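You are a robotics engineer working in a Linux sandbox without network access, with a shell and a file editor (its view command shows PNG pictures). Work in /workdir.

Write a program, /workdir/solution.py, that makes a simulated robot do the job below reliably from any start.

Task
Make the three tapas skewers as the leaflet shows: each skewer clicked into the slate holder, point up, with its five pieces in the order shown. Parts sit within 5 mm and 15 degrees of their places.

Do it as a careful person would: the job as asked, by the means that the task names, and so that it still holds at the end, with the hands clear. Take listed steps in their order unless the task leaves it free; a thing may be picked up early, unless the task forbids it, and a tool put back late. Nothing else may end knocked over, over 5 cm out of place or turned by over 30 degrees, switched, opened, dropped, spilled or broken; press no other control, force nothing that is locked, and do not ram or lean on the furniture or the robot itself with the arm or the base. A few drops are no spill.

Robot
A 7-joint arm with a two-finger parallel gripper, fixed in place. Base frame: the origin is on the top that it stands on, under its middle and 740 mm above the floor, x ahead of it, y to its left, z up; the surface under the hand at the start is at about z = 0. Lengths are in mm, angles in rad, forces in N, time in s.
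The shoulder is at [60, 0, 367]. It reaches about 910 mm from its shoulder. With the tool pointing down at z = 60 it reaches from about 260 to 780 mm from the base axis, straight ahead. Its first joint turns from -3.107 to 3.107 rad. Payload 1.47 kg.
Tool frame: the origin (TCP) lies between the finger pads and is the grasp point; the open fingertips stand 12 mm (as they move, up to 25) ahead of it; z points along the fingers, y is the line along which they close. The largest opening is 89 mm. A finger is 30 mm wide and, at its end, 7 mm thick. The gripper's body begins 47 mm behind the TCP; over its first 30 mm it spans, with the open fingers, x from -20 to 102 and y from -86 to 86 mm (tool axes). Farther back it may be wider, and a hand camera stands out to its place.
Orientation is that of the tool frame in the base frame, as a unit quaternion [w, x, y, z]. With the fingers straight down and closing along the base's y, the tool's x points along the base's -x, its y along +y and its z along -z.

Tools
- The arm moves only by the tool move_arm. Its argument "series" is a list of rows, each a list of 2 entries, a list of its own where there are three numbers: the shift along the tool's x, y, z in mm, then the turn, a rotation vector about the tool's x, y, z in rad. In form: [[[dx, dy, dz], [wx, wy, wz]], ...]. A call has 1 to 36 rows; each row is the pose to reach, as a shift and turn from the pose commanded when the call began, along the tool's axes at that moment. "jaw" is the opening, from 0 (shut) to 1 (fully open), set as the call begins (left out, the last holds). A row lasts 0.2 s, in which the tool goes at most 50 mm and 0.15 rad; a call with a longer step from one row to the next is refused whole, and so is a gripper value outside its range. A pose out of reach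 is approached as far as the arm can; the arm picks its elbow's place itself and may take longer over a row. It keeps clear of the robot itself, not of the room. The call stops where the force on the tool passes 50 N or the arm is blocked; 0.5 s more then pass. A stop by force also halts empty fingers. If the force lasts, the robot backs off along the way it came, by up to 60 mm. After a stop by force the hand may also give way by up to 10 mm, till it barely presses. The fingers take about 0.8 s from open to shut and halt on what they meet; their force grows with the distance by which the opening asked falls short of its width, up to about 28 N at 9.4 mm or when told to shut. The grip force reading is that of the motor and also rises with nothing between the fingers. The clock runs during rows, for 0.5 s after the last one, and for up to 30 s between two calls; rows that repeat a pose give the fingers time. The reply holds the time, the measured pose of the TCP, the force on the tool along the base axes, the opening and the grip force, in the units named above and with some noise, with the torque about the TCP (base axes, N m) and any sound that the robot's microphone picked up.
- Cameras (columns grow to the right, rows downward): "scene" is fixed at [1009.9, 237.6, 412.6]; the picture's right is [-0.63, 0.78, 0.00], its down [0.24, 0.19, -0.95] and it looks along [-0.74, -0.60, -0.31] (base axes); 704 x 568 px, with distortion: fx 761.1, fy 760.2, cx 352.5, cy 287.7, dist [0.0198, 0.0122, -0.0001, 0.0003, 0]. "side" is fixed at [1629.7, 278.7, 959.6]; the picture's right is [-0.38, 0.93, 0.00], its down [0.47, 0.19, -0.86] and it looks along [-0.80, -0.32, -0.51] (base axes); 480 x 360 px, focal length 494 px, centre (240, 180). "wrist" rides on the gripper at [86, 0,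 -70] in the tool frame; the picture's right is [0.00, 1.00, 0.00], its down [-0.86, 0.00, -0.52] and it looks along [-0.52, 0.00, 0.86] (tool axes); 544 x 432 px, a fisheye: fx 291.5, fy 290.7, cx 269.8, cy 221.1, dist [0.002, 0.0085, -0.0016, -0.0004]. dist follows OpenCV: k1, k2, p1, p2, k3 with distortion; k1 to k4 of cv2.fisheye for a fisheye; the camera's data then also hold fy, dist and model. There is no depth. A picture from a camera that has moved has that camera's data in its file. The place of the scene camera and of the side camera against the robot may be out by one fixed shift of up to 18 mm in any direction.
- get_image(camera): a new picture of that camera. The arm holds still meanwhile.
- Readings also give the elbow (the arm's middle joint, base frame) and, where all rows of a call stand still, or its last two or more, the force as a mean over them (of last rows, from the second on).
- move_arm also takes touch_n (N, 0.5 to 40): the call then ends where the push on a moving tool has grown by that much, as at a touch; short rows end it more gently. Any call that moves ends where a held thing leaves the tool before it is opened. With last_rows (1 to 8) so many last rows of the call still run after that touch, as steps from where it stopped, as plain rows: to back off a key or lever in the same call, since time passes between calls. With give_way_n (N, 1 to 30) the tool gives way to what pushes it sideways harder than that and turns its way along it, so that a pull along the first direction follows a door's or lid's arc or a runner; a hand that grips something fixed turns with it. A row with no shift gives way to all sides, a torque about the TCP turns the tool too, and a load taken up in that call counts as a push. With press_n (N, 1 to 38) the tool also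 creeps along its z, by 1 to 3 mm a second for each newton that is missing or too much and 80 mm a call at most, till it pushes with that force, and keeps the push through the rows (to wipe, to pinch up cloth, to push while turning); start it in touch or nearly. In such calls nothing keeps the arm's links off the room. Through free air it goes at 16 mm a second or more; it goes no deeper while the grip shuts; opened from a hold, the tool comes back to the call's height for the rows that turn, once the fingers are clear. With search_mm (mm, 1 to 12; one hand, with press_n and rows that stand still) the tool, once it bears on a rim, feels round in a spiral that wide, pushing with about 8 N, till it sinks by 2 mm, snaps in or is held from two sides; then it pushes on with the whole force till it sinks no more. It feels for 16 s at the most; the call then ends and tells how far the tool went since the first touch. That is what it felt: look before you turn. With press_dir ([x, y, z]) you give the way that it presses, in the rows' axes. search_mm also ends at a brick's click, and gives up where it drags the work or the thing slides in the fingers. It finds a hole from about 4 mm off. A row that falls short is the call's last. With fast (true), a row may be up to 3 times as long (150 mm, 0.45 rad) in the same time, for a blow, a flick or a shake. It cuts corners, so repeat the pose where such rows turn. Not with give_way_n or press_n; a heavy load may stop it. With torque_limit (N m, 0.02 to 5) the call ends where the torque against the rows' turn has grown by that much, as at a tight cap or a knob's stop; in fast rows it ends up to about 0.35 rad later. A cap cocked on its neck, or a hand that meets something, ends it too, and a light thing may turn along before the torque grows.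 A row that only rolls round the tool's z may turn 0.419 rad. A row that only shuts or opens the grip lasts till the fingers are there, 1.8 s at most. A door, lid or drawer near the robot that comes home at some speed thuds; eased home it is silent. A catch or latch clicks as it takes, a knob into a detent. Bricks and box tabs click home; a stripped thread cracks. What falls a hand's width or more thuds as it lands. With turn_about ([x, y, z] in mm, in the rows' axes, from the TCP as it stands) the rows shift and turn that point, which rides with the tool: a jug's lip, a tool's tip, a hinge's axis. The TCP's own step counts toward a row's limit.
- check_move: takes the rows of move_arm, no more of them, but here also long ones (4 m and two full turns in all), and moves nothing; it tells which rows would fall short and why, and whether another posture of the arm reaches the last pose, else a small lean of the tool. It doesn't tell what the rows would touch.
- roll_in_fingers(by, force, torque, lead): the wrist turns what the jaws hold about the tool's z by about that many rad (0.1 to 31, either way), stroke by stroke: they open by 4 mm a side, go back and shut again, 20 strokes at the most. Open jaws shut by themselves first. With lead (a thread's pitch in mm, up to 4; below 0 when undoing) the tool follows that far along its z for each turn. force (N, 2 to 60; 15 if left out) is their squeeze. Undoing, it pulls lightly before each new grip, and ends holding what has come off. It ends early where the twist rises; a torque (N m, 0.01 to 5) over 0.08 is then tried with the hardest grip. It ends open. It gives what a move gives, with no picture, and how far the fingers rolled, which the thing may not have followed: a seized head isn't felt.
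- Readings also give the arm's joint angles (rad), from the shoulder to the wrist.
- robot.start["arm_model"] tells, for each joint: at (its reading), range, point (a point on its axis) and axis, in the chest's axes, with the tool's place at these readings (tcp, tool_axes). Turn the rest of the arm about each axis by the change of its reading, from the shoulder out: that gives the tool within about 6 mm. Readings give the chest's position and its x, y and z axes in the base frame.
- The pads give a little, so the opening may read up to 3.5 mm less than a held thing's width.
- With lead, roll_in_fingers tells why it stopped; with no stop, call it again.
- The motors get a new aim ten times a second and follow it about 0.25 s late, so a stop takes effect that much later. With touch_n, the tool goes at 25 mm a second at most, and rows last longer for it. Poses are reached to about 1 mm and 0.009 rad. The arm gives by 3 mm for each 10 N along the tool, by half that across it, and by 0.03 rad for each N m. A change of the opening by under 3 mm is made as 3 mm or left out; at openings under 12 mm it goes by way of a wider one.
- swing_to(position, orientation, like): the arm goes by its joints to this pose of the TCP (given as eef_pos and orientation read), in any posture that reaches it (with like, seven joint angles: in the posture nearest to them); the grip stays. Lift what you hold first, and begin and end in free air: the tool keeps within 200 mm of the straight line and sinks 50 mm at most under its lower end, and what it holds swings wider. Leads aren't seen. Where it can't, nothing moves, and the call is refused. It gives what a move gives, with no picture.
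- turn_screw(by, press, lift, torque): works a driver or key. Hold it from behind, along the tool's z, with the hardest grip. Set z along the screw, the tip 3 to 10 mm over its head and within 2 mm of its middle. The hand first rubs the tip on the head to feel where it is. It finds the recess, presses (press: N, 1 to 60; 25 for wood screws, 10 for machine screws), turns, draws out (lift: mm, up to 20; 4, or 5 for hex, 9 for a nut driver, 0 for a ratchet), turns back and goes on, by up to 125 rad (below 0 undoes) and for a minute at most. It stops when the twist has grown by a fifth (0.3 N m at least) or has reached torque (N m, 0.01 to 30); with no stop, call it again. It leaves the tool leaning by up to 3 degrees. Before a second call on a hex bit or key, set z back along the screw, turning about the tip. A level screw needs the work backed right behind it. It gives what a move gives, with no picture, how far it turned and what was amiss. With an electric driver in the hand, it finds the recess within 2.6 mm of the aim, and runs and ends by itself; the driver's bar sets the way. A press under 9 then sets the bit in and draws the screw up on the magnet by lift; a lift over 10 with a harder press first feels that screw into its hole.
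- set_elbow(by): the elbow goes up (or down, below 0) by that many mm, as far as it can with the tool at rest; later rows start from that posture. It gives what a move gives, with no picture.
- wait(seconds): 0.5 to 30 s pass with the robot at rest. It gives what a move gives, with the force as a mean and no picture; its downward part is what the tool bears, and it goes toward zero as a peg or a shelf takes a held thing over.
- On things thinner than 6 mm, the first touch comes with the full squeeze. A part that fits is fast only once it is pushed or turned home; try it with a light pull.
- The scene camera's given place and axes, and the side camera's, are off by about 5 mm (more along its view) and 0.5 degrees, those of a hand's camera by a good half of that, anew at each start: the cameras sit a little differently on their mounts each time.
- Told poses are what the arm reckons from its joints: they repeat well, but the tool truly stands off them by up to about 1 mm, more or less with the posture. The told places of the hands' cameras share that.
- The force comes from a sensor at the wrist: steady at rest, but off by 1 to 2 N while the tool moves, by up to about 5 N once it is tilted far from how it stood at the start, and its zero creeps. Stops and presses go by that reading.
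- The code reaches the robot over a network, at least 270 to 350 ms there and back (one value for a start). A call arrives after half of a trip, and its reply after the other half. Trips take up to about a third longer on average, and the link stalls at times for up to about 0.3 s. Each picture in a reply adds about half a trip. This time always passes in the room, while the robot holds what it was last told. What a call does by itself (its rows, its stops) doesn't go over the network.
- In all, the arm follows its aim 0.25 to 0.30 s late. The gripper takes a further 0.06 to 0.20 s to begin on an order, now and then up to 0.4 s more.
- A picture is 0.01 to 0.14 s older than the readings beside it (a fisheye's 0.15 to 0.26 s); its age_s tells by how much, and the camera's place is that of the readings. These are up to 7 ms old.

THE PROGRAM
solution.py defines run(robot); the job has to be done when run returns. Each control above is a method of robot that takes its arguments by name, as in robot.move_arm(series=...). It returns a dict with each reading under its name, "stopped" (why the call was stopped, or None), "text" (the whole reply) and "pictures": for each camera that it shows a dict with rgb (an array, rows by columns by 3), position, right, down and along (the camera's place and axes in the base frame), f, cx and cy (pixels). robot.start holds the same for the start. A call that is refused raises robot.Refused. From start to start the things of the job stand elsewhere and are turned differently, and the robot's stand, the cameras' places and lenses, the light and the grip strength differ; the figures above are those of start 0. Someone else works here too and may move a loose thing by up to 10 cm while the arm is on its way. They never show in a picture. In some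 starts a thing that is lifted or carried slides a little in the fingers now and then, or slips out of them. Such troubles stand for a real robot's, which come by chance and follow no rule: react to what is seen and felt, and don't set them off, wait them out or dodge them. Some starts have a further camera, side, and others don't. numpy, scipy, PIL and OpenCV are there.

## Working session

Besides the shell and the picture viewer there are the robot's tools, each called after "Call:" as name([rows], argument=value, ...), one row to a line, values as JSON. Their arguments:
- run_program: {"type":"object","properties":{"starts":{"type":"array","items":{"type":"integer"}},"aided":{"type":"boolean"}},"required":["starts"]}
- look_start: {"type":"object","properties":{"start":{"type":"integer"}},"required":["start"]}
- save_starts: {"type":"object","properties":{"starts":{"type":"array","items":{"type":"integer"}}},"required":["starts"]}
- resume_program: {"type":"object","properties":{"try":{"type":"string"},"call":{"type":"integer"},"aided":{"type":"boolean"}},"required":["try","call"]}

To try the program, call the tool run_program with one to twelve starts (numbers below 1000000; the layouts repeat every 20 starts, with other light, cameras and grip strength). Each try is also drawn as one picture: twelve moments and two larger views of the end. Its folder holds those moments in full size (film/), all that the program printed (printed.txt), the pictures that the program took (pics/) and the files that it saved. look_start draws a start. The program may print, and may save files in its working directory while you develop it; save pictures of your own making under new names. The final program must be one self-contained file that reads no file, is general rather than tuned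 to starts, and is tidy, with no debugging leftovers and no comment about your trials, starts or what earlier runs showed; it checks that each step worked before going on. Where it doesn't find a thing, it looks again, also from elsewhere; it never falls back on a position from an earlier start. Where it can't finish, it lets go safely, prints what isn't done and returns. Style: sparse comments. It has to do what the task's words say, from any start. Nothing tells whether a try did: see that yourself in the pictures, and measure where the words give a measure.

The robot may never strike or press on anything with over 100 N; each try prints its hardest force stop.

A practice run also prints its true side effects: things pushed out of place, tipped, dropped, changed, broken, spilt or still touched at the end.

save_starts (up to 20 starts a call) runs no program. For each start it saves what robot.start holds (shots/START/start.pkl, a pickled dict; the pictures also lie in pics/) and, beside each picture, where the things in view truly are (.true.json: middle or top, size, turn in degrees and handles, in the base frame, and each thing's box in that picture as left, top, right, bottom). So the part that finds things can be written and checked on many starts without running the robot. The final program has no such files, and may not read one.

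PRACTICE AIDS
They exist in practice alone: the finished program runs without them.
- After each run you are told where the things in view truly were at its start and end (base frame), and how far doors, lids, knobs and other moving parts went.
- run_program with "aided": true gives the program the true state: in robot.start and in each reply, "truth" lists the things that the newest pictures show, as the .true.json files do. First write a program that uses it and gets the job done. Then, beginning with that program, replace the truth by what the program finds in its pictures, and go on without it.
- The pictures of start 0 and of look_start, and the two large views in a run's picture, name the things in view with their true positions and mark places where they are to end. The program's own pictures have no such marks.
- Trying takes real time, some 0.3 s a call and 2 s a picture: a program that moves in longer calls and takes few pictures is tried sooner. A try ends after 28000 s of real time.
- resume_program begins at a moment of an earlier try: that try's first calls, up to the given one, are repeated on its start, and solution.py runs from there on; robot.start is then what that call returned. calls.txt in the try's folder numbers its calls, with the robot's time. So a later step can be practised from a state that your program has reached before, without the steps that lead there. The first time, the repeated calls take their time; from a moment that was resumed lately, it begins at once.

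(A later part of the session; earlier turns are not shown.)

Call:
run_program(starts=[120,121,122,123,124,125,126,127,128,129])

```text
start 120: the program ran to its end; ended at 637 s after 325 calls; force stops 0; side effects: none; picture: runs/048_start120/film.png
truly, at the start (base frame, mm): slate skewer holder middle [275.0, -280.0, 16.0], turned 180.0 degrees; gherkin chunk middle [148.0, -392.0, 8.0], turned 160.0 degrees; pearl onion middle [471.0, -172.0, 14.0], turned 180.0 degrees; cherry tomato middle [63.0, -345.0, 16.0], turned 139.0 degrees; black olive middle [473.0, -235.0, 15.0], turned 180.0 degrees; green olive middle [269.0, -397.0, 13.0], turned 99.0 degrees; chorizo slice middle [77.0, -245.0, 10.0], turned 180.0 degrees; cheese cube middle [71.0, -180.0, 12.0], turned 180.0 degrees; green olive middle [545.0, -300.0, 17.0], turned -163.0 degrees; cheese cube middle [3.0, -180.0, 12.0], turned -163.0 degrees; cherry tomato middle [10.0, -380.0, 16.0], turned -163.0 degrees; chorizo slice middle [9.0, -245.0, 10.0], turned -163.0 degrees; pearl onion middle [539.0, -172.0, 14.0], turned -163.0 degrees; gherkin chunk middle [11.0, -315.0, 12.0], turned -163.0 degrees; green olive middle [609.0, -300.0, 17.0], turned -146.0 degrees; black olive middle [547.0, -235.0, 15.0], turned -163.0 degrees
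truly, at the end (base frame, mm): slate skewer holder middle [275.0, -280.0, 16.0], turned -180.0 degrees; gherkin chunk middle [204.0, -280.0, 94.0], turned -115.0 degrees; pearl onion middle [344.0, -281.0, 80.0], turned -180.0 degrees; cherry tomato middle [274.0, -279.0, 136.0], turned 157.0 degrees; black olive middle [344.0, -279.0, 125.0], turned -180.0 degrees; green olive middle [344.0, -280.0, 149.0], turned -2.0 degrees; chorizo slice middle [275.0, -280.0, 60.0], turned -129.0 degrees; cheese cube middle [275.0, -279.0, 74.0], turned 180.0 degrees; green olive middle [274.0, -279.0, 95.0], turned -157.0 degrees; cheese cube middle [275.0, -279.0, 116.0], turned 179.0 degrees; cherry tomato middle [344.0, -279.0, 102.0], turned -158.0 degrees; chorizo slice middle [205.0, -280.0, 60.0], turned -94.0 degrees; pearl onion middle [204.0, -280.0, 76.0], turned -158.0 degrees; gherkin chunk middle [345.0, -280.0, 62.0], turned -82.0 degrees; green olive middle [204.0, -279.0, 115.0], turned -136.0 degrees; black olive middle [205.0, -279.0, 139.0], turned -158.0 degrees

start 121: the program ran to its end; ended at 669 s after 327 calls; force stops 0; side effects: none; picture: runs/048_start121/film.png
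truly, at the start (base frame, mm): slate skewer holder middle [275.0, -280.0, 16.0], turned 180.0 degrees; gherkin chunk middle [265.0, -413.0, 8.0], turned 113.0 degrees; pearl onion middle [471.0, -172.0, 14.0], turned 180.0 degrees; cherry tomato middle [120.0, -319.0, 16.0], turned 152.0 degrees; black olive middle [473.0, -235.0, 15.0], turned 180.0 degrees; green olive middle [361.0, -402.0, 13.0], turned 114.0 degrees; chorizo slice middle [77.0, -245.0, 10.0], turned 180.0 degrees; cheese cube middle [71.0, -180.0, 12.0], turned 180.0 degrees; green olive middle [545.0, -300.0, 17.0], turned -163.0 degrees; cheese cube middle [3.0, -180.0, 12.0], turned -163.0 degrees; cherry tomato middle [10.0, -380.0, 16.0], turned -163.0 degrees; chorizo slice middle [9.0, -245.0, 10.0], turned -163.0 degrees; pearl onion middle [539.0, -172.0, 14.0], turned -163.0 degrees; gherkin chunk middle [11.0, -315.0, 12.0], turned -163.0 degrees; green olive middle [609.0, -300.0, 17.0], turned -146.0 degrees; black olive middle [547.0, -235.0, 15.0], turned -163.0 degrees
truly, at the end (base frame, mm): slate skewer holder middle [275.0, -280.0, 16.0], turned 180.0 degrees; gherkin chunk middle [204.0, -280.0, 94.0], turned -9.0 degrees; pearl onion middle [205.0, -281.0, 76.0], turned 172.0 degrees; cherry tomato middle [274.0, -280.0, 136.0], turned -138.0 degrees; black olive middle [204.0, -280.0, 139.0], turned 180.0 degrees; green olive middle [345.0, -279.0, 149.0], turned -7.0 degrees; chorizo slice middle [274.0, -280.0, 60.0], turned -117.0 degrees; cheese cube middle [274.0, -280.0, 74.0], turned 180.0 degrees; green olive middle [274.0, -279.0, 95.0], turned -157.0 degrees; cheese cube middle [274.0, -280.0, 116.0], turned 180.0 degrees; cherry tomato middle [344.0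, -280.0, 102.0], turned -158.0 degrees; chorizo slice middle [204.0, -281.0, 60.0], turned -94.0 degrees; pearl onion middle [344.0, -280.0, 80.0], turned -158.0 degrees; gherkin chunk middle [345.0, -281.0, 62.0], turned -81.0 degrees; green olive middle [204.0, -279.0, 115.0], turned -136.0 degrees; black olive middle [344.0, -280.0, 125.0], turned -157.0 degrees

start 122: the program ran to its end; ended at 669 s after 336 calls; force stops 0; side effects: none; picture: runs/048_start122/film.png
truly, at the start (base frame, mm): slate skewer holder middle [275.0, -280.0, 16.0], turned 180.0 degrees; gherkin chunk middle [221.0, -401.0, 8.0], turned 180.0 degrees; pearl onion middle [471.0, -172.0, 14.0], turned 180.0 degrees; cherry tomato middle [114.0, -329.0, 16.0], turned 162.0 degrees; black olive middle [473.0, -235.0, 15.0], turned 180.0 degrees; green olive middle [430.0, -359.0, 17.0], turned -88.0 degrees; chorizo slice middle [77.0, -245.0, 10.0], turned 180.0 degrees; cheese cube middle [71.0, -180.0, 12.0], turned 180.0 degrees; green olive middle [545.0, -300.0, 17.0], turned -163.0 degrees; cheese cube middle [3.0, -180.0, 12.0], turned -163.0 degrees; cherry tomato middle [10.0, -380.0, 16.0], turned -163.0 degrees; chorizo slice middle [9.0, -245.0, 10.0], turned -163.0 degrees; pearl onion middle [539.0, -172.0, 14.0], turned -163.0 degrees; gherkin chunk middle [11.0, -315.0, 12.0], turned -163.0 degrees; green olive middle [609.0, -300.0, 17.0], turned -146.0 degrees; black olive middle [547.0, -235.0, 15.0], turned -163.0 degrees
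truly, at the end (base frame, mm): slate skewer holder middle [275.0, -280.0, 16.0], turned -180.0 degrees; gherkin chunk middle [204.0, -281.0, 94.0], turned -67.0 degrees; pearl onion middle [345.0, -279.0, 80.0], turned 180.0 degrees; cherry tomato middle [274.0, -280.0, 136.0], turned -113.0 degrees; black olive middle [204.0, -279.0, 139.0], turned -179.0 degrees; green olive middle [344.0, -280.0, 149.0], turned -21.0 degrees; chorizo slice middle [274.0, -280.0, 60.0], turned -116.0 degrees; cheese cube middle [275.0, -281.0, 74.0], turned -179.0 degrees; green olive middle [275.0, -279.0, 95.0], turned -157.0 degrees; cheese cube middle [275.0, -280.0, 116.0], turned 179.0 degrees; cherry tomato middle [344.0, -280.0, 102.0], turned -120.0 degrees; chorizo slice middle [204.0, -280.0, 60.0], turned -94.0 degrees; pearl onion middle [204.0, -280.0, 76.0], turned -158.0 degrees; gherkin chunk middle [345.0, -280.0, 62.0], turned -81.0 degrees; green olive middle [204.0, -279.0, 115.0], turned -136.0 degrees; black olive middle [345.0, -280.0, 125.0], turned -158.0 degrees
Mishap: the black olive is not seen on the skewer

start 123: the program ran to its end; ended at 613 s after 319 calls; force stops 0; side effects: none; picture: runs/048_start123/film.png
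truly, at the start (base frame, mm): slate skewer holder middle [325.0, -330.0, 16.0], turned 180.0 degrees; gherkin chunk middle [147.0, -370.0, 12.0], turned 112.0 degrees; pearl onion middle [521.0, -222.0, 14.0], turned 180.0 degrees; cherry tomato middle [112.0, -441.0, 16.0], turned -43.0 degrees; black olive middle [523.0, -285.0, 15.0], turned 180.0 degrees; green olive middle [429.0, -458.0, 13.0], turned -2.0 degrees; chorizo slice middle [127.0, -295.0, 10.0], turned 180.0 degrees; cheese cube middle [121.0, -230.0, 12.0], turned 180.0 degrees; green olive middle [595.0, -350.0, 17.0], turned -163.0 degrees; cheese cube middle [53.0, -230.0, 12.0], turned -163.0 degrees; cherry tomato middle [60.0, -430.0, 16.0], turned -163.0 degrees; chorizo slice middle [59.0, -295.0, 10.0], turned -163.0 degrees; pearl onion middle [589.0, -222.0, 14.0], turned -163.0 degrees; gherkin chunk middle [61.0, -365.0, 12.0], turned -163.0 degrees; green olive middle [659.0, -350.0, 17.0], turned -146.0 degrees; black olive middle [597.0, -285.0, 15.0], turned -163.0 degrees
truly, at the end (base frame, mm): slate skewer holder middle [325.0, -330.0, 16.0], turned 180.0 degrees; gherkin chunk middle [395.0, -331.0, 62.0], turned 112.0 degrees; pearl onion middle [394.0, -331.0, 80.0], turned 180.0 degrees; cherry tomato middle [324.0, -330.0, 136.0], turned 36.0 degrees; black olive middle [394.0, -330.0, 125.0], turned -180.0 degrees; green olive middle [394.0, -330.0, 149.0], turned -130.0 degrees; chorizo slice middle [325.0, -330.0, 60.0], turned 158.0 degrees; cheese cube middle [325.0, -331.0, 116.0], turned -180.0 degrees; green olive middle [325.0, -330.0, 95.0], turned -145.0 degrees; cheese cube middle [325.0, -331.0, 74.0], turned -90.0 degrees; cherry tomato middle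 [394.0, -330.0, 102.0], turned -145.0 degrees; chorizo slice middle [255.0, -330.0, 60.0], turned -115.0 degrees; pearl onion middle [255.0, -330.0, 76.0], turned -157.0 degrees; gherkin chunk middle [254.0, -330.0, 94.0], turned -157.0 degrees; green olive middle [255.0, -329.0, 115.0], turned -112.0 degrees; black olive middle [254.0, -329.0, 139.0], turned -158.0 degrees

start 124: the program ran to its end; ended at 693 s after 343 calls; force stops 0; side effects: none; picture: runs/048_start124/film.png
truly, at the start (base frame, mm): slate skewer holder middle [275.0, -280.0, 16.0], turned 180.0 degrees; gherkin chunk middle [160.0, -372.0, 8.0], turned -130.0 degrees; pearl onion middle [471.0, -172.0, 14.0], turned 180.0 degrees; cherry tomato middle [61.0, -410.0, 16.0], turned 13.0 degrees; black olive middle [473.0, -235.0, 15.0], turned 180.0 degrees; green olive middle [266.0, -392.0, 13.0], turned -125.0 degrees; chorizo slice middle [77.0, -245.0, 10.0], turned 180.0 degrees; cheese cube middle [71.0, -180.0, 12.0], turned 180.0 degrees; green olive middle [545.0, -300.0, 17.0], turned -163.0 degrees; cheese cube middle [3.0, -180.0, 12.0], turned -163.0 degrees; cherry tomato middle [10.0, -380.0, 16.0], turned -163.0 degrees; chorizo slice middle [9.0, -245.0, 10.0], turned -163.0 degrees; pearl onion middle [539.0, -172.0, 14.0], turned -163.0 degrees; gherkin chunk middle [11.0, -315.0, 12.0], turned -163.0 degrees; green olive middle [609.0, -300.0, 17.0], turned -146.0 degrees; black olive middle [547.0, -235.0, 15.0], turned -163.0 degrees
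truly, at the end (base frame, mm): slate skewer holder middle [275.0, -280.0, 16.0], turned 180.0 degrees; gherkin chunk middle [345.0, -280.0, 62.0], turned -68.0 degrees; pearl onion middle [205.0, -280.0, 76.0], turned 140.0 degrees; cherry tomato middle [275.0, -279.0, 136.0], turned 158.0 degrees; black olive middle [346.0, -281.0, 125.0], turned -163.0 degrees; green olive middle [344.0, -279.0, 149.0], turned 161.0 degrees; chorizo slice middle [274.0, -280.0, 60.0], turned -117.0 degrees; cheese cube middle [274.0, -279.0, 74.0], turned 180.0 degrees; green olive middle [274.0, -280.0, 95.0], turned -156.0 degrees; cheese cube middle [274.0, -279.0, 116.0], turned 179.0 degrees; cherry tomato middle [345.0, -280.0, 102.0], turned -146.0 degrees; chorizo slice middle [204.0, -280.0, 60.0], turned -94.0 degrees; pearl onion middle [345.0, -280.0, 80.0], turned -157.0 degrees; gherkin chunk middle [204.0, -280.0, 94.0], turned -112.0 degrees; green olive middle [204.0, -279.0, 115.0], turned -136.0 degrees; black olive middle [204.0, -280.0, 139.0], turned -157.0 degrees
Mishap: the onion is gone from its place

start 125: the program ran to its end; ended at 672 s after 338 calls; force stops 0; side effects: none; picture: runs/048_start125/film.png
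truly, at the start (base frame, mm): slate skewer holder middle [275.0, -280.0, 16.0], turned 180.0 degrees; gherkin chunk middle [266.0, -409.0, 8.0], turned -128.0 degrees; pearl onion middle [471.0, -172.0, 14.0], turned 180.0 degrees; cherry tomato middle [161.0, -387.0, 12.0], turned -18.0 degrees; black olive middle [473.0, -235.0, 15.0], turned 180.0 degrees; green olive middle [332.0, -408.0, 13.0], turned 161.0 degrees; chorizo slice middle [77.0, -245.0, 10.0], turned 180.0 degrees; cheese cube middle [71.0, -180.0, 12.0], turned 180.0 degrees; green olive middle [545.0, -300.0, 17.0], turned -163.0 degrees; cheese cube middle [3.0, -180.0, 12.0], turned -163.0 degrees; cherry tomato middle [10.0, -380.0, 16.0], turned -163.0 degrees; chorizo slice middle [9.0, -245.0, 10.0], turned -163.0 degrees; pearl onion middle [539.0, -172.0, 14.0], turned -163.0 degrees; gherkin chunk middle [11.0, -315.0, 12.0], turned -163.0 degrees; green olive middle [609.0, -300.0, 17.0], turned -146.0 degrees; black olive middle [547.0, -235.0, 15.0], turned -163.0 degrees
truly, at the end (base frame, mm): slate skewer holder middle [275.0, -280.0, 16.0], turned 180.0 degrees; gherkin chunk middle [204.0, -281.0, 94.0], turned 113.0 degrees; pearl onion middle [344.0, -281.0, 80.0], turned 174.0 degrees; cherry tomato middle [275.0, -280.0, 136.0], turned 67.0 degrees; black olive middle [345.0, -280.0, 125.0], turned 171.0 degrees; green olive middle [344.0, -279.0, 149.0], turned 53.0 degrees; chorizo slice middle [204.0, -280.0, 60.0], turned -156.0 degrees; cheese cube middle [274.0, -280.0, 74.0], turned 180.0 degrees; green olive middle [274.0, -279.0, 95.0], turned -157.0 degrees; cheese cube middle [274.0, -280.0, 116.0], turned 180.0 degrees; cherry tomato middle [344.0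, -279.0, 102.0], turned -157.0 degrees; chorizo slice middle [275.0, -280.0, 60.0], turned -94.0 degrees; pearl onion middle [206.0, -280.0, 76.0], turned -157.0 degrees; gherkin chunk middle [345.0, -280.0, 62.0], turned -81.0 degrees; green olive middle [205.0, -280.0, 115.0], turned -137.0 degrees; black olive middle [205.0, -279.0, 139.0], turned -157.0 degrees

start 126: the program ran to its end; ended at 627 s after 328 calls; force stops 0; side effects: none; picture: runs/048_start126/film.png
truly, at the start (base frame, mm): slate skewer holder middle [275.0, -280.0, 16.0], turned 180.0 degrees; gherkin chunk middle [103.0, -293.0, 12.0], turned 37.0 degrees; pearl onion middle [471.0, -172.0, 14.0], turned 180.0 degrees; cherry tomato middle [218.0, -411.0, 12.0], turned -103.0 degrees; black olive middle [473.0, -235.0, 15.0], turned 180.0 degrees; green olive middle [334.0, -412.0, 13.0], turned -138.0 degrees; chorizo slice middle [77.0, -245.0, 10.0], turned 180.0 degrees; cheese cube middle [71.0, -180.0, 12.0], turned 180.0 degrees; green olive middle [545.0, -300.0, 17.0], turned -163.0 degrees; cheese cube middle [3.0, -180.0, 12.0], turned -163.0 degrees; cherry tomato middle [10.0, -380.0, 16.0], turned -163.0 degrees; chorizo slice middle [9.0, -245.0, 10.0], turned -163.0 degrees; pearl onion middle [539.0, -172.0, 14.0], turned -163.0 degrees; gherkin chunk middle [11.0, -315.0, 12.0], turned -163.0 degrees; green olive middle [609.0, -300.0, 17.0], turned -146.0 degrees; black olive middle [547.0, -235.0, 15.0], turned -163.0 degrees
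truly, at the end (base frame, mm): slate skewer holder middle [275.0, -280.0, 16.0], turned 180.0 degrees; gherkin chunk middle [346.0, -281.0, 62.0], turned 87.0 degrees; pearl onion middle [344.0, -280.0, 80.0], turned 171.0 degrees; cherry tomato middle [274.0, -280.0, 136.0], turned 8.0 degrees; black olive middle [344.0, -280.0, 125.0], turned -179.0 degrees; green olive middle [345.0, -280.0, 149.0], turned 103.0 degrees; chorizo slice middle [275.0, -279.0, 60.0], turned -118.0 degrees; cheese cube middle [274.0, -280.0, 74.0], turned 180.0 degrees; green olive middle [274.0, -279.0, 95.0], turned -159.0 degrees; cheese cube middle [274.0, -280.0, 116.0], turned -179.0 degrees; cherry tomato middle [344.0, -280.0, 102.0], turned -157.0 degrees; chorizo slice middle [204.0, -280.0, 60.0], turned -94.0 degrees; pearl onion middle [205.0, -279.0, 76.0], turned -157.0 degrees; gherkin chunk middle [205.0, -280.0, 94.0], turned -106.0 degrees; green olive middle [204.0, -280.0, 115.0], turned -136.0 degrees; black olive middle [204.0, -280.0, 139.0], turned -158.0 degrees

start 127: the program ran to its end; ended at 693 s after 346 calls; force stops 0; side effects: none; picture: runs/048_start127/film.png
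truly, at the start (base frame, mm): slate skewer holder middle [275.0, -280.0, 16.0], turned 180.0 degrees; gherkin chunk middle [229.0, -417.0, 8.0], turned 10.0 degrees; pearl onion middle [471.0, -172.0, 14.0], turned 180.0 degrees; cherry tomato middle [324.0, -411.0, 12.0], turned 55.0 degrees; black olive middle [473.0, -235.0, 15.0], turned 180.0 degrees; green olive middle [475.0, -300.0, 17.0], turned 180.0 degrees; chorizo slice middle [77.0, -245.0, 10.0], turned 180.0 degrees; cheese cube middle [71.0, -180.0, 12.0], turned 180.0 degrees; green olive middle [545.0, -300.0, 17.0], turned -163.0 degrees; cheese cube middle [3.0, -180.0, 12.0], turned -163.0 degrees; cherry tomato middle [10.0, -380.0, 16.0], turned -163.0 degrees; chorizo slice middle [9.0, -245.0, 10.0], turned -163.0 degrees; pearl onion middle [539.0, -172.0, 14.0], turned -163.0 degrees; gherkin chunk middle [11.0, -315.0, 12.0], turned -163.0 degrees; green olive middle [609.0, -300.0, 17.0], turned -146.0 degrees; black olive middle [547.0, -235.0, 15.0], turned -163.0 degrees
truly, at the end (base frame, mm): slate skewer holder middle [275.0, -280.0, 16.0], turned -180.0 degrees; gherkin chunk middle [204.0, -280.0, 94.0], turned 110.0 degrees; pearl onion middle [345.0, -281.0, 80.0], turned -179.0 degrees; cherry tomato middle [274.0, -280.0, 136.0], turned -67.0 degrees; black olive middle [205.0, -280.0, 139.0], turned -180.0 degrees; green olive middle [274.0, -279.0, 95.0], turned -180.0 degrees; chorizo slice middle [275.0, -281.0, 60.0], turned -129.0 degrees; cheese cube middle [274.0, -280.0, 74.0], turned 180.0 degrees; green olive middle [205.0, -279.0, 115.0], turned -157.0 degrees; cheese cube middle [274.0, -281.0, 116.0], turned 180.0 degrees; cherry tomato middle [344.0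, -280.0, 102.0], turned -143.0 degrees; chorizo slice middle [205.0, -281.0, 60.0], turned -89.0 degrees; pearl onion middle [204.0, -281.0, 76.0], turned -157.0 degrees; gherkin chunk middle [345.0, -281.0, 62.0], turned -81.0 degrees; green olive middle [345.0, -280.0, 149.0], turned -136.0 degrees; black olive middle [344.0, -280.0, 125.0], turned -158.0 degrees
Mishap: the chorizo is not between the fingers

start 128: the program ran to its end; ended at 686 s after 346 calls; force stops 0; side effects: none; picture: runs/048_start128/film.png
truly, at the start (base frame, mm): slate skewer holder middle [275.0, -280.0, 16.0], turned -180.0 degrees; gherkin chunk middle [249.0, -411.0, 8.0], turned -125.0 degrees; pearl onion middle [471.0, -172.0, 14.0], turned -180.0 degrees; cherry tomato middle [82.0, -356.0, 16.0], turned 165.0 degrees; black olive middle [473.0, -235.0, 15.0], turned -180.0 degrees; green olive middle [342.0, -392.0, 13.0], turned 42.0 degrees; chorizo slice middle [77.0, -245.0, 10.0], turned 180.0 degrees; cheese cube middle [71.0, -180.0, 12.0], turned 180.0 degrees; green olive middle [545.0, -300.0, 17.0], turned -163.0 degrees; cheese cube middle [3.0, -180.0, 12.0], turned -163.0 degrees; cherry tomato middle [10.0, -380.0, 16.0], turned -163.0 degrees; chorizo slice middle [9.0, -245.0, 10.0], turned -163.0 degrees; pearl onion middle [539.0, -172.0, 14.0], turned -163.0 degrees; gherkin chunk middle [11.0, -315.0, 12.0], turned -163.0 degrees; green olive middle [609.0, -300.0, 17.0], turned -146.0 degrees; black olive middle [547.0, -235.0, 15.0], turned -163.0 degrees
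truly, at the end (base frame, mm): slate skewer holder middle [275.0, -280.0, 16.0], turned -180.0 degrees; gherkin chunk middle [205.0, -279.0, 94.0], turned -23.0 degrees; pearl onion middle [204.0, -280.0, 76.0], turned 178.0 degrees; cherry tomato middle [275.0, -279.0, 136.0], turned -158.0 degrees; black olive middle [204.0, -280.0, 139.0], turned -180.0 degrees; green olive middle [344.0, -280.0, 149.0], turned -59.0 degrees; chorizo slice middle [205.0, -281.0, 60.0], turned -69.0 degrees; cheese cube middle [274.0, -280.0, 74.0], turned 180.0 degrees; green olive middle [275.0, -279.0, 95.0], turned -158.0 degrees; cheese cube middle [274.0, -280.0, 116.0], turned 180.0 degrees; cherry tomato middle [344.0, -280.0, 102.0], turned -157.0 degrees; chorizo slice middle [276.0, -280.0, 60.0], turned -94.0 degrees; pearl onion middle [345.0, -280.0, 80.0], turned -158.0 degrees; gherkin chunk middle [346.0, -280.0, 62.0], turned -81.0 degrees; green olive middle [204.0, -280.0, 115.0], turned -136.0 degrees; black olive middle [344.0, -280.0, 125.0], turned -152.0 degrees

start 129: the program ran to its end; ended at 731 s after 360 calls; force stops 0; side effects: none; picture: runs/048_start129/film.png
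truly, at the start (base frame, mm): slate skewer holder middle [175.0, -330.0, 16.0], turned -180.0 degrees; gherkin chunk middle [19.0, -467.0, 12.0], turned 19.0 degrees; pearl onion middle [371.0, -222.0, 14.0], turned -180.0 degrees; cherry tomato middle [198.0, -453.0, 12.0], turned 5.0 degrees; black olive middle [373.0, -285.0, 15.0], turned -180.0 degrees; green olive middle [375.0, -350.0, 17.0], turned 180.0 degrees; chorizo slice middle [-23.0, -295.0, 10.0], turned 180.0 degrees; cheese cube middle [-29.0, -230.0, 12.0], turned 180.0 degrees; green olive middle [445.0, -350.0, 17.0], turned -163.0 degrees; cheese cube middle [-97.0, -230.0, 12.0], turned -163.0 degrees; cherry tomato middle [-90.0, -430.0, 16.0], turned -163.0 degrees; chorizo slice middle [-91.0, -295.0, 10.0], turned -163.0 degrees; pearl onion middle [439.0, -222.0, 14.0], turned -163.0 degrees; gherkin chunk middle [-89.0, -365.0, 12.0], turned -163.0 degrees; green olive middle [509.0, -350.0, 17.0], turned -146.0 degrees; black olive middle [447.0, -285.0, 15.0], turned -163.0 degrees
truly, at the end (base frame, mm): slate skewer holder middle [175.0, -330.0, 16.0], turned -180.0 degrees; gherkin chunk middle [104.0, -330.0, 94.0], turned 141.0 degrees; pearl onion middle [245.0, -331.0, 80.0], turned 180.0 degrees; cherry tomato middle [174.0, -330.0, 136.0], turned -112.0 degrees; black olive middle [106.0, -331.0, 139.0], turned -180.0 degrees; green olive middle [174.0, -330.0, 95.0], turned -180.0 degrees; chorizo slice middle [106.0, -330.0, 60.0], turned 158.0 degrees; cheese cube middle [175.0, -331.0, 74.0], turned -90.0 degrees; green olive middle [245.0, -329.0, 149.0], turned -157.0 degrees; cheese cube middle [175.0, -330.0, 116.0], turned -90.0 degrees; cherry tomato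 middle [245.0, -330.0, 102.0], turned -158.0 degrees; chorizo slice middle [175.0, -330.0, 60.0], turned -81.0 degrees; pearl onion middle [106.0, -330.0, 76.0], turned -159.0 degrees; gherkin chunk middle [246.0, -330.0, 62.0], turned -119.0 degrees; green olive middle [105.0, -329.0, 115.0], turned -149.0 degrees; black olive middle [244.0, -330.0, 125.0], turned -158.0 degrees
```

```bash
cd /workdir && for s in 120 121 122 123 124 125 126 127 128 129; do echo "== $s"; cat runs/048_start$s/printed.txt; done; ls runs/048_start122 runs/048_start122/film; ls runs/048_start122/pics | wc -l; cat tmp/mont.py | head -30; cat tmp/mo.py | head -30
```

```text
== 120
== 121
== 122
Mishap: the black olive is not seen on the skewer
== 123
== 124
Mishap: the onion is gone from its place
== 125
== 126
== 127
Mishap: the chorizo is not between the fingers
== 128
== 129
runs/048_start122:
calls.txt
film
film.png
pics
printed.txt
solution.py

runs/048_start122/film:
00_0s.png
01_26s.png
02_66s.png
03_94s.png
04_124s.png
05_157s.png
06_221s.png
07_279s.png
08_348s.png
09_435s.png
10_543s.png
11_669s.png
176
import pickle, cv2, numpy as np, json
for g in range(5):
    ims=[]
    for s in range(g*4,g*4+4):
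        d=pickle.load(open(f'shots/{s}/start.pkl','rb'))
        im=d['pictures']['scene']['rgb'][:,:,::-1].copy()
        im=cv2.resize(im,(704,568))
        cv2.putText(im,str(s),(10,30),0,1,(0,255,255),2)
        ims.append(im)
    cv2.imwrite(f'tmp/m{g}.png',np.vstack([np.hstack(ims[:2]),np.hstack(ims[2:])]))
for s in range(20):
    d=pickle.load(open(f'shots/{s}/start.pkl','rb'))
    print(s,d['eef_pos'],d['orientation'],d['joint angles'],{k:(v['rgb'].shape,v['position'].round().tolist(),v['f'],v.get('model')) for k,v in d['pictures'].items()})
    T={}
    for c in ['scene','wrist','side']:
        for t in json.load(open(f'shots/{s}/pics/000_{c}.true.json'))['things']:
            T[(t['name'],tuple(t['centre']))]=t
    print('    ', '; '.join(f"{k[0]} {[int(x) for x in k[1]]} {int(t['yaw'])}" for k,t in sorted(T.items())) if s<4 else [(k, t['yaw']) for k,t in T.items() if 'slate' in k[0]], len(T))
import sys,glob,cv2,numpy as np
# mo.py run cols scale idx...
run,cols,sc=sys.argv[1],int(sys.argv[2]),float(sys.argv[3])
fs=sorted(f for f in glob.glob(f'runs/{run}/pics/*.png') if not f.split('/')[-1].startswith('000'))
idx=[int(a) for a in sys.argv[4:]] or range(len(fs))
ims=[]
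for i in idx:
    im=cv2.resize(cv2.imread(fs[i]),(int(544*sc),int(432*sc)),interpolation=cv2.INTER_AREA); cv2.putText(im,str(i),(4,16),0,0.6,(0,255,255),2); ims.append(im)
while len(ims)%cols: ims.append(ims[0]*0)
cv2.imwrite('tmp/a.png',np.vstack([np.hstack(ims[i:i+cols]) for i in range(0,len(ims),cols)]))
```

View /workdir/runs/048_start122/film.png

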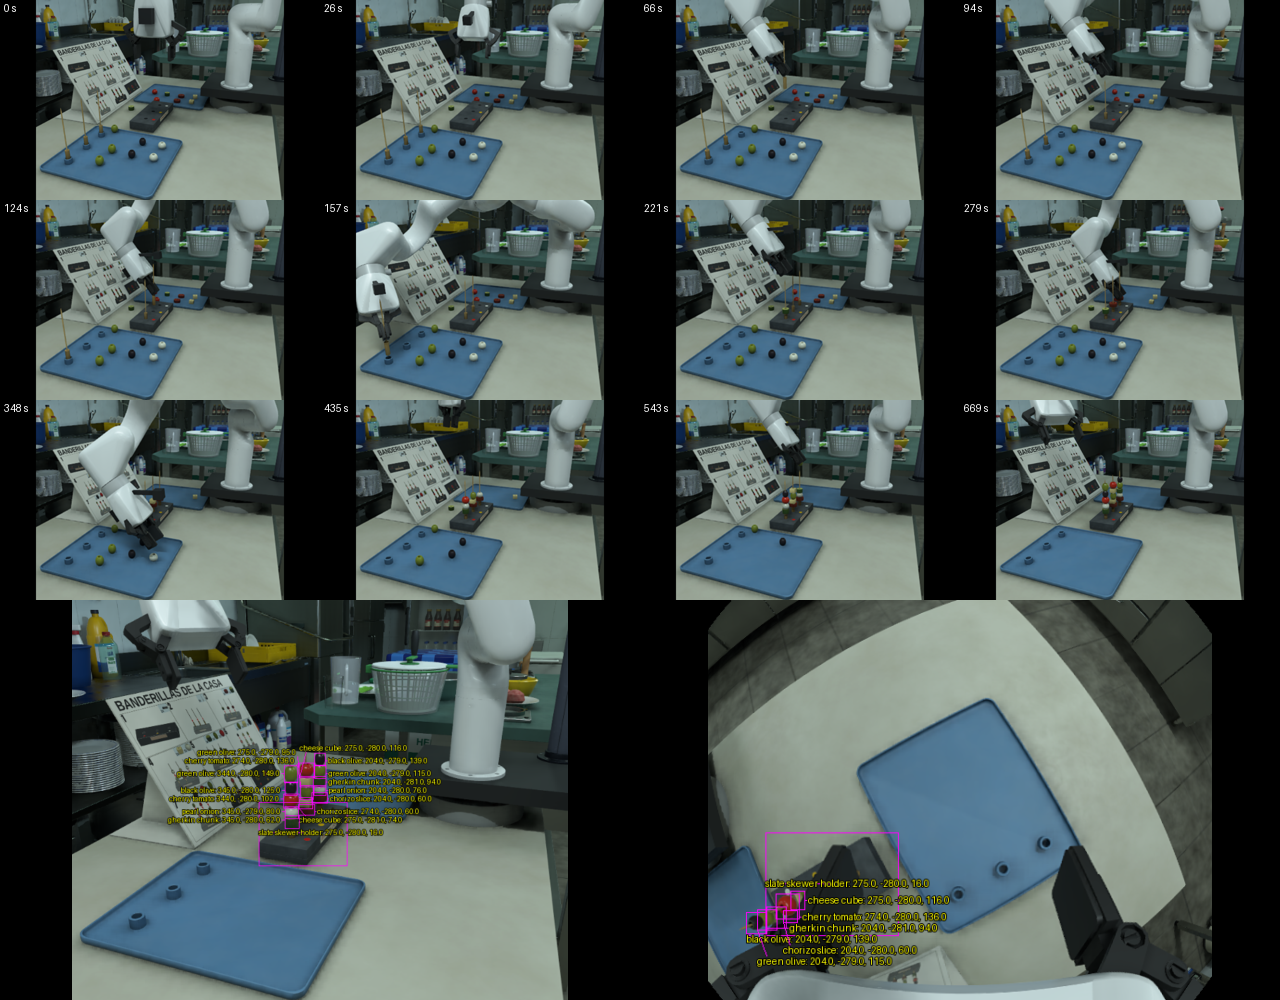

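```bash
cd /workdir && for s in 122 124 127; do echo == $s; grep -n 'swing_to\|get_image' runs/048_start$s/calls.txt | cut -c1-60 | awk '{printf "%s | ", $0} END {print ""}' | cut -c1-3500; done; head -5 runs/048_start122/calls.txt | cut -c1-200; ls runs/048_start122/pics | head -12
```

```text
== 122
3:3 9.0 s swing_to | 4:4 9.4 s get_image | 6:6 12.3 s get_image | 8:8 14.3 s get_image | 10:10 17.5 s get_image | 12:12 19.7 s get_image | 14:14 22.6 s get_image | 16:16 26.6 s get_image | 18:18 29.6 s get_image | 20:20 32.7 s get_image | 22:22 52.7 s get_image | 30:30 66.8 s get_image | 42:42 94.5 s get_image | 45:45 100.3 s get_image | 53:53 114.8 s get_image | 64:64 140.6 s get_image | 67:67 146.6 s get_image | 75:75 161.6 s get_image | 86:86 187.2 s get_image | 89:89 194.6 s get_image | 92:92 199.0 s get_image | 97:97 208.7 s get_image | 102:102 220.9 s get_image | 104:104 226.0 s get_image | 107:107 230.4 s get_image | 112:112 239.9 s get_image | 117:117 251.9 s get_image | 119:119 256.8 s get_image | 122:122 261.4 s get_image | 127:127 270.5 s get_image | 132:132 282.6 s get_image | 134:134 287.5 s get_image | 137:137 291.9 s get_image | 142:142 299.9 s get_image | 147:147 311.0 s get_image | 149:149 316.0 s get_image | 152:152 320.3 s get_image | 157:157 328.7 s get_image | 162:162 340.0 s get_image | 164:164 345.2 s swing_to | 166:166 348.7 s get_image | 169:169 353.1 s get_image | 174:174 361.8 s get_image | 179:179 373.1 s get_image | 181:181 377.6 s get_image | 184:184 381.8 s get_image | 189:189 391.2 s get_image | 194:194 401.6 s get_image | 196:196 406.4 s get_image | 199:199 410.6 s get_image | 204:204 419.2 s get_image | 209:209 429.9 s get_image | 211:211 435.4 s swing_to | 213:213 438.9 s get_image | 216:216 443.1 s get_image | 221:221 453.7 s get_image |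 226:226 464.2 s get_image | 228:228 469.2 s get_image | 231:231 473.6 s get_image | 236:236 482.1 s get_image | 241:241 491.5 s get_image | 243:243 496.3 s get_image | 246:246 500.8 s get_image | 251:251 509.7 s get_image | 256:256 519.0 s get_image | 258:258 524.4 s swing_to | 260:260 528.4 s get_image | 263:263 532.7 s get_image | 268:268 542.0 s get_image | 273:273 551.9 s get_image | 275:275 556.9 s get_image | 278:278 561.1 s get_image | 283:283 570.2 s get_image | 288:288 578.5 s get_image | 290:290 583.9 s get_image | 293:293 588.3 s get_image | 298:298 597.8 s get_image | 303:303 606.8 s get_image | 305:305 610.9 s get_image | 308:308 615.1 s get_image | 313:313 623.8 s get_image | 318:318 632.5 s get_image | 321:321 638.1 s swing_to | 323:323 640.3 s get_image | 325:325 643.5 s get_image | 327:327 645.8 s get_image | 329:329 648.6 s get_image | 331:331 652.6 s get_image | 333:333 655.4 s get_image | 335:335 658.6 s get_image | 
== 124
3:3 5.0 s swing_to | 4:4 5.3 s get_image | 6:6 9.4 s get_image | 8:8 11.3 s get_image | 10:10 14.6 s get_image | 12:12 16.8 s get_image | 14:14 19.6 s get_image | 16:16 23.6 s get_image | 18:18 26.7 s get_image | 20:20 29.9 s get_image | 22:22 45.2 s get_image | 30:30 60.3 s get_image | 42:42 88.0 s get_image | 45:45 93.9 s get_image | 53:53 108.7 s get_image | 64:64 134.4 s get_image | 67:67 140.7 s get_image | 75:75 156.1 s get_image | 87:87 183.5 s get_image | 90:90 190.2 s get_image | 93:93 194.7 s get_image | 98:98 204.2 s get_image | 103:103 216.4 s get_image | 105:105 221.6 s get_image | 108:108 226.0 s get_image | 112:112 230.9 s get_image | 114:114 235.6 s get_image | 119:119 247.5 s get_image | 121:121 252.7 s get_image | 124:124 257.1 s get_image | 129:129 266.3 s get_image | 134:134 278.2 s get_image | 136:136 282.9 s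 get_image | 139:139 290.1 s swing_to | 141:141 293.2 s get_image | 143:143 296.4 s get_image | 145:145 298.6 s get_image | 147:147 301.5 s get_image | 149:149 305.5 s get_image | 151:151 308.4 s get_image | 153:153 311.6 s get_image | 155:155 326.6 s get_image | 158:158 331.0 s get_image | 163:163 339.5 s get_image | 168:168 350.7 s get_image | 170:170 355.9 s get_image | 173:173 360.2 s get_image | 178:178 368.6 s get_image | 183:183 380.2 s get_image | 185:185 385.4 s swing_to | 187:187 389.5 s get_image | 190:190 394.0 s get_image | 195:195 403.0 s get_image | 200:200 414.6 s get_image | 202:202 419.0 s get_image | 205:205 423.3 s get_image | 210:210 432.3 s get_image | 215:215 442.7 s get_image | 217:217 447.3 s get_image | 220:220 451.6 s get_image | 225:225 460.3 s get_image | 230:230 471.2 s get_image | 232:232 476.1 s get_image | 235:235 480.5 s get_image | 240:240 489.5 s get_image | 245:245 500.2 s get_image | 247:247 504.9 s get_image | 250:250 509.3 s get_image | 255:255 517.3 s get_image | 260:260 526.5 s get_image | 262:262 531.5 s get_image | 265:265 535.8 s get_image | 270:270 544.7 s get_image | 275:275 554.3 s get_image | 277:277 560.0 s swing_to | 279:279 564.0 s get_image | 282:282 568.4 s get_image | 287:287 578.3 s get_image | 292:292 588.5 s get_image | 294:294 597.4 s swing_to | 296:296 600.8 s get_image | 299:299 605.0 s get_image | 305:305 621.7 s get_image | 310:310 630.2 s get_image | 312:312 636.5 s swing_to | 314:314 640.0 s get_image | 317:317 644.2 s get_image | 322:322 655.4 s get_image | 327:327 664.3 s get_image | 329:329 668.6 s get_image | 332:332 672.9 s get_image | 337:337 681.9 s get_image | 342:342 690.7 s get_image | 
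== 127
3:3 8.7 s swing_to | 4:4 9.0 s get_image | 6:6 12.1 s get_image | 8:8 14.0 s get_image | 10:10 17.2 s get_image | 12:12 19.5 s get_image | 14:14 22.2 s get_image | 16:16 26.2 s get_image | 18:18 29.1 s get_image | 20:20 32.0 s get_image | 22:22 48.3 s get_image | 30:30 62.5 s get_image | 41:41 87.8 s get_image | 44:44 93.2 s get_image | 52:52 107.8 s get_image | 64:64 135.2 s get_image | 67:67 141.4 s get_image | 75:75 156.4 s get_image | 86:86 181.8 s get_image | 89:89 188.7 s get_image | 92:92 193.0 s get_image | 97:97 203.0 s get_image | 102:102 215.1 s get_image | 104:104 220.0 s get_image | 107:107 224.4 s get_image | 112:112 233.2 s get_image | 117:117 245.2 s get_image | 119:119 250.3 s get_image | 122:122 254.7 s get_image | 125:125 262.1 s swing_to | 127:127 265.0 s get_image | 129:129 268.2 s get_image | 131:131 270.4 s get_image | 133:133 273.3 s get_image | 135:135 277.3 s get_image | 137:137 280.1 s get_image | 139:139 283.2 s get_image | 141:141 299.5 s get_image | 144:144 303.7 s get_image | 149:149 313.2 s get_image | 154:154 325.3 s get_image | 156:156 330.2 s get_image | 159:159 334.4 s get_image | 164:164 342.4 s get_image | 169:169 353.7 s get_image | 171:171 358.8 s get_image | 174:174 363.1 s get_image | 179:179 372.0 s get_image | 184:184 383.4 s get_image | 186:186 388.6 s swing_to | 188:188 392.0 s get_image | 191:191 396.3 s get_image | 196:196 405.3 s get_image | 201:201 416.7 s get_image | 203:203 421.0 s get_image | 206:206 425.2 s get_image | 211:211 434.8 s get_image | 216:216 445.2 s get_image | 218:218 449.4 s get_image | 221:221 453.7 s get_image | 226:226 462.4 s get_image | 231:231 472.8 s get_image | 233:233 477.8 s swing_to | 235:235 481.0 s get_image | 238:238 485.3 s get_image | 243:243 495.6 s get_image | 248:248 506.2 s get_image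 | 250:250 511.2 s get_image | 253:253 515.6 s get_image | 258:258 523.9 s get_image | 263:263 533.1 s get_image | 265:265 537.9 s get_image | 268:268 542.0 s get_image | 273:273 551.2 s get_image | 278:278 560.6 s get_image | 280:280 566.1 s swing_to | 282:282 569.9 s get_image | 285:285 574.1 s get_image | 290:290 583.1 s get_image | 295:295 593.0 s get_image | 297:297 598.2 s get_image | 300:300 602.4 s get_image | 305:305 611.6 s get_image | 310:310 619.9 s get_image | 312:312 628.0 s swing_to | 314:314 631.7 s get_image | 317:317 635.9 s get_image | 323:323 652.2 s get_image | 328:328 660.9 s get_image | 330:330 666.0 s swing_to | 332:332 669.2 s get_image | 335:335 673.6 s get_image | 340:340 682.2 s get_image | 345:345 690.8 s get_image | 
1 1.1 s move_arm
2 2.5 s move_arm
3 9.0 s swing_to
4 9.4 s get_image
5 12.0 s move_arm
000_scene.json
000_scene.png
000_side.json
000_side.png
000_wrist.json
000_wrist.png
005_wrist.json
005_wrist.png
007_wrist.json
007_wrist.png
009_wrist.json
009_wrist.png
```

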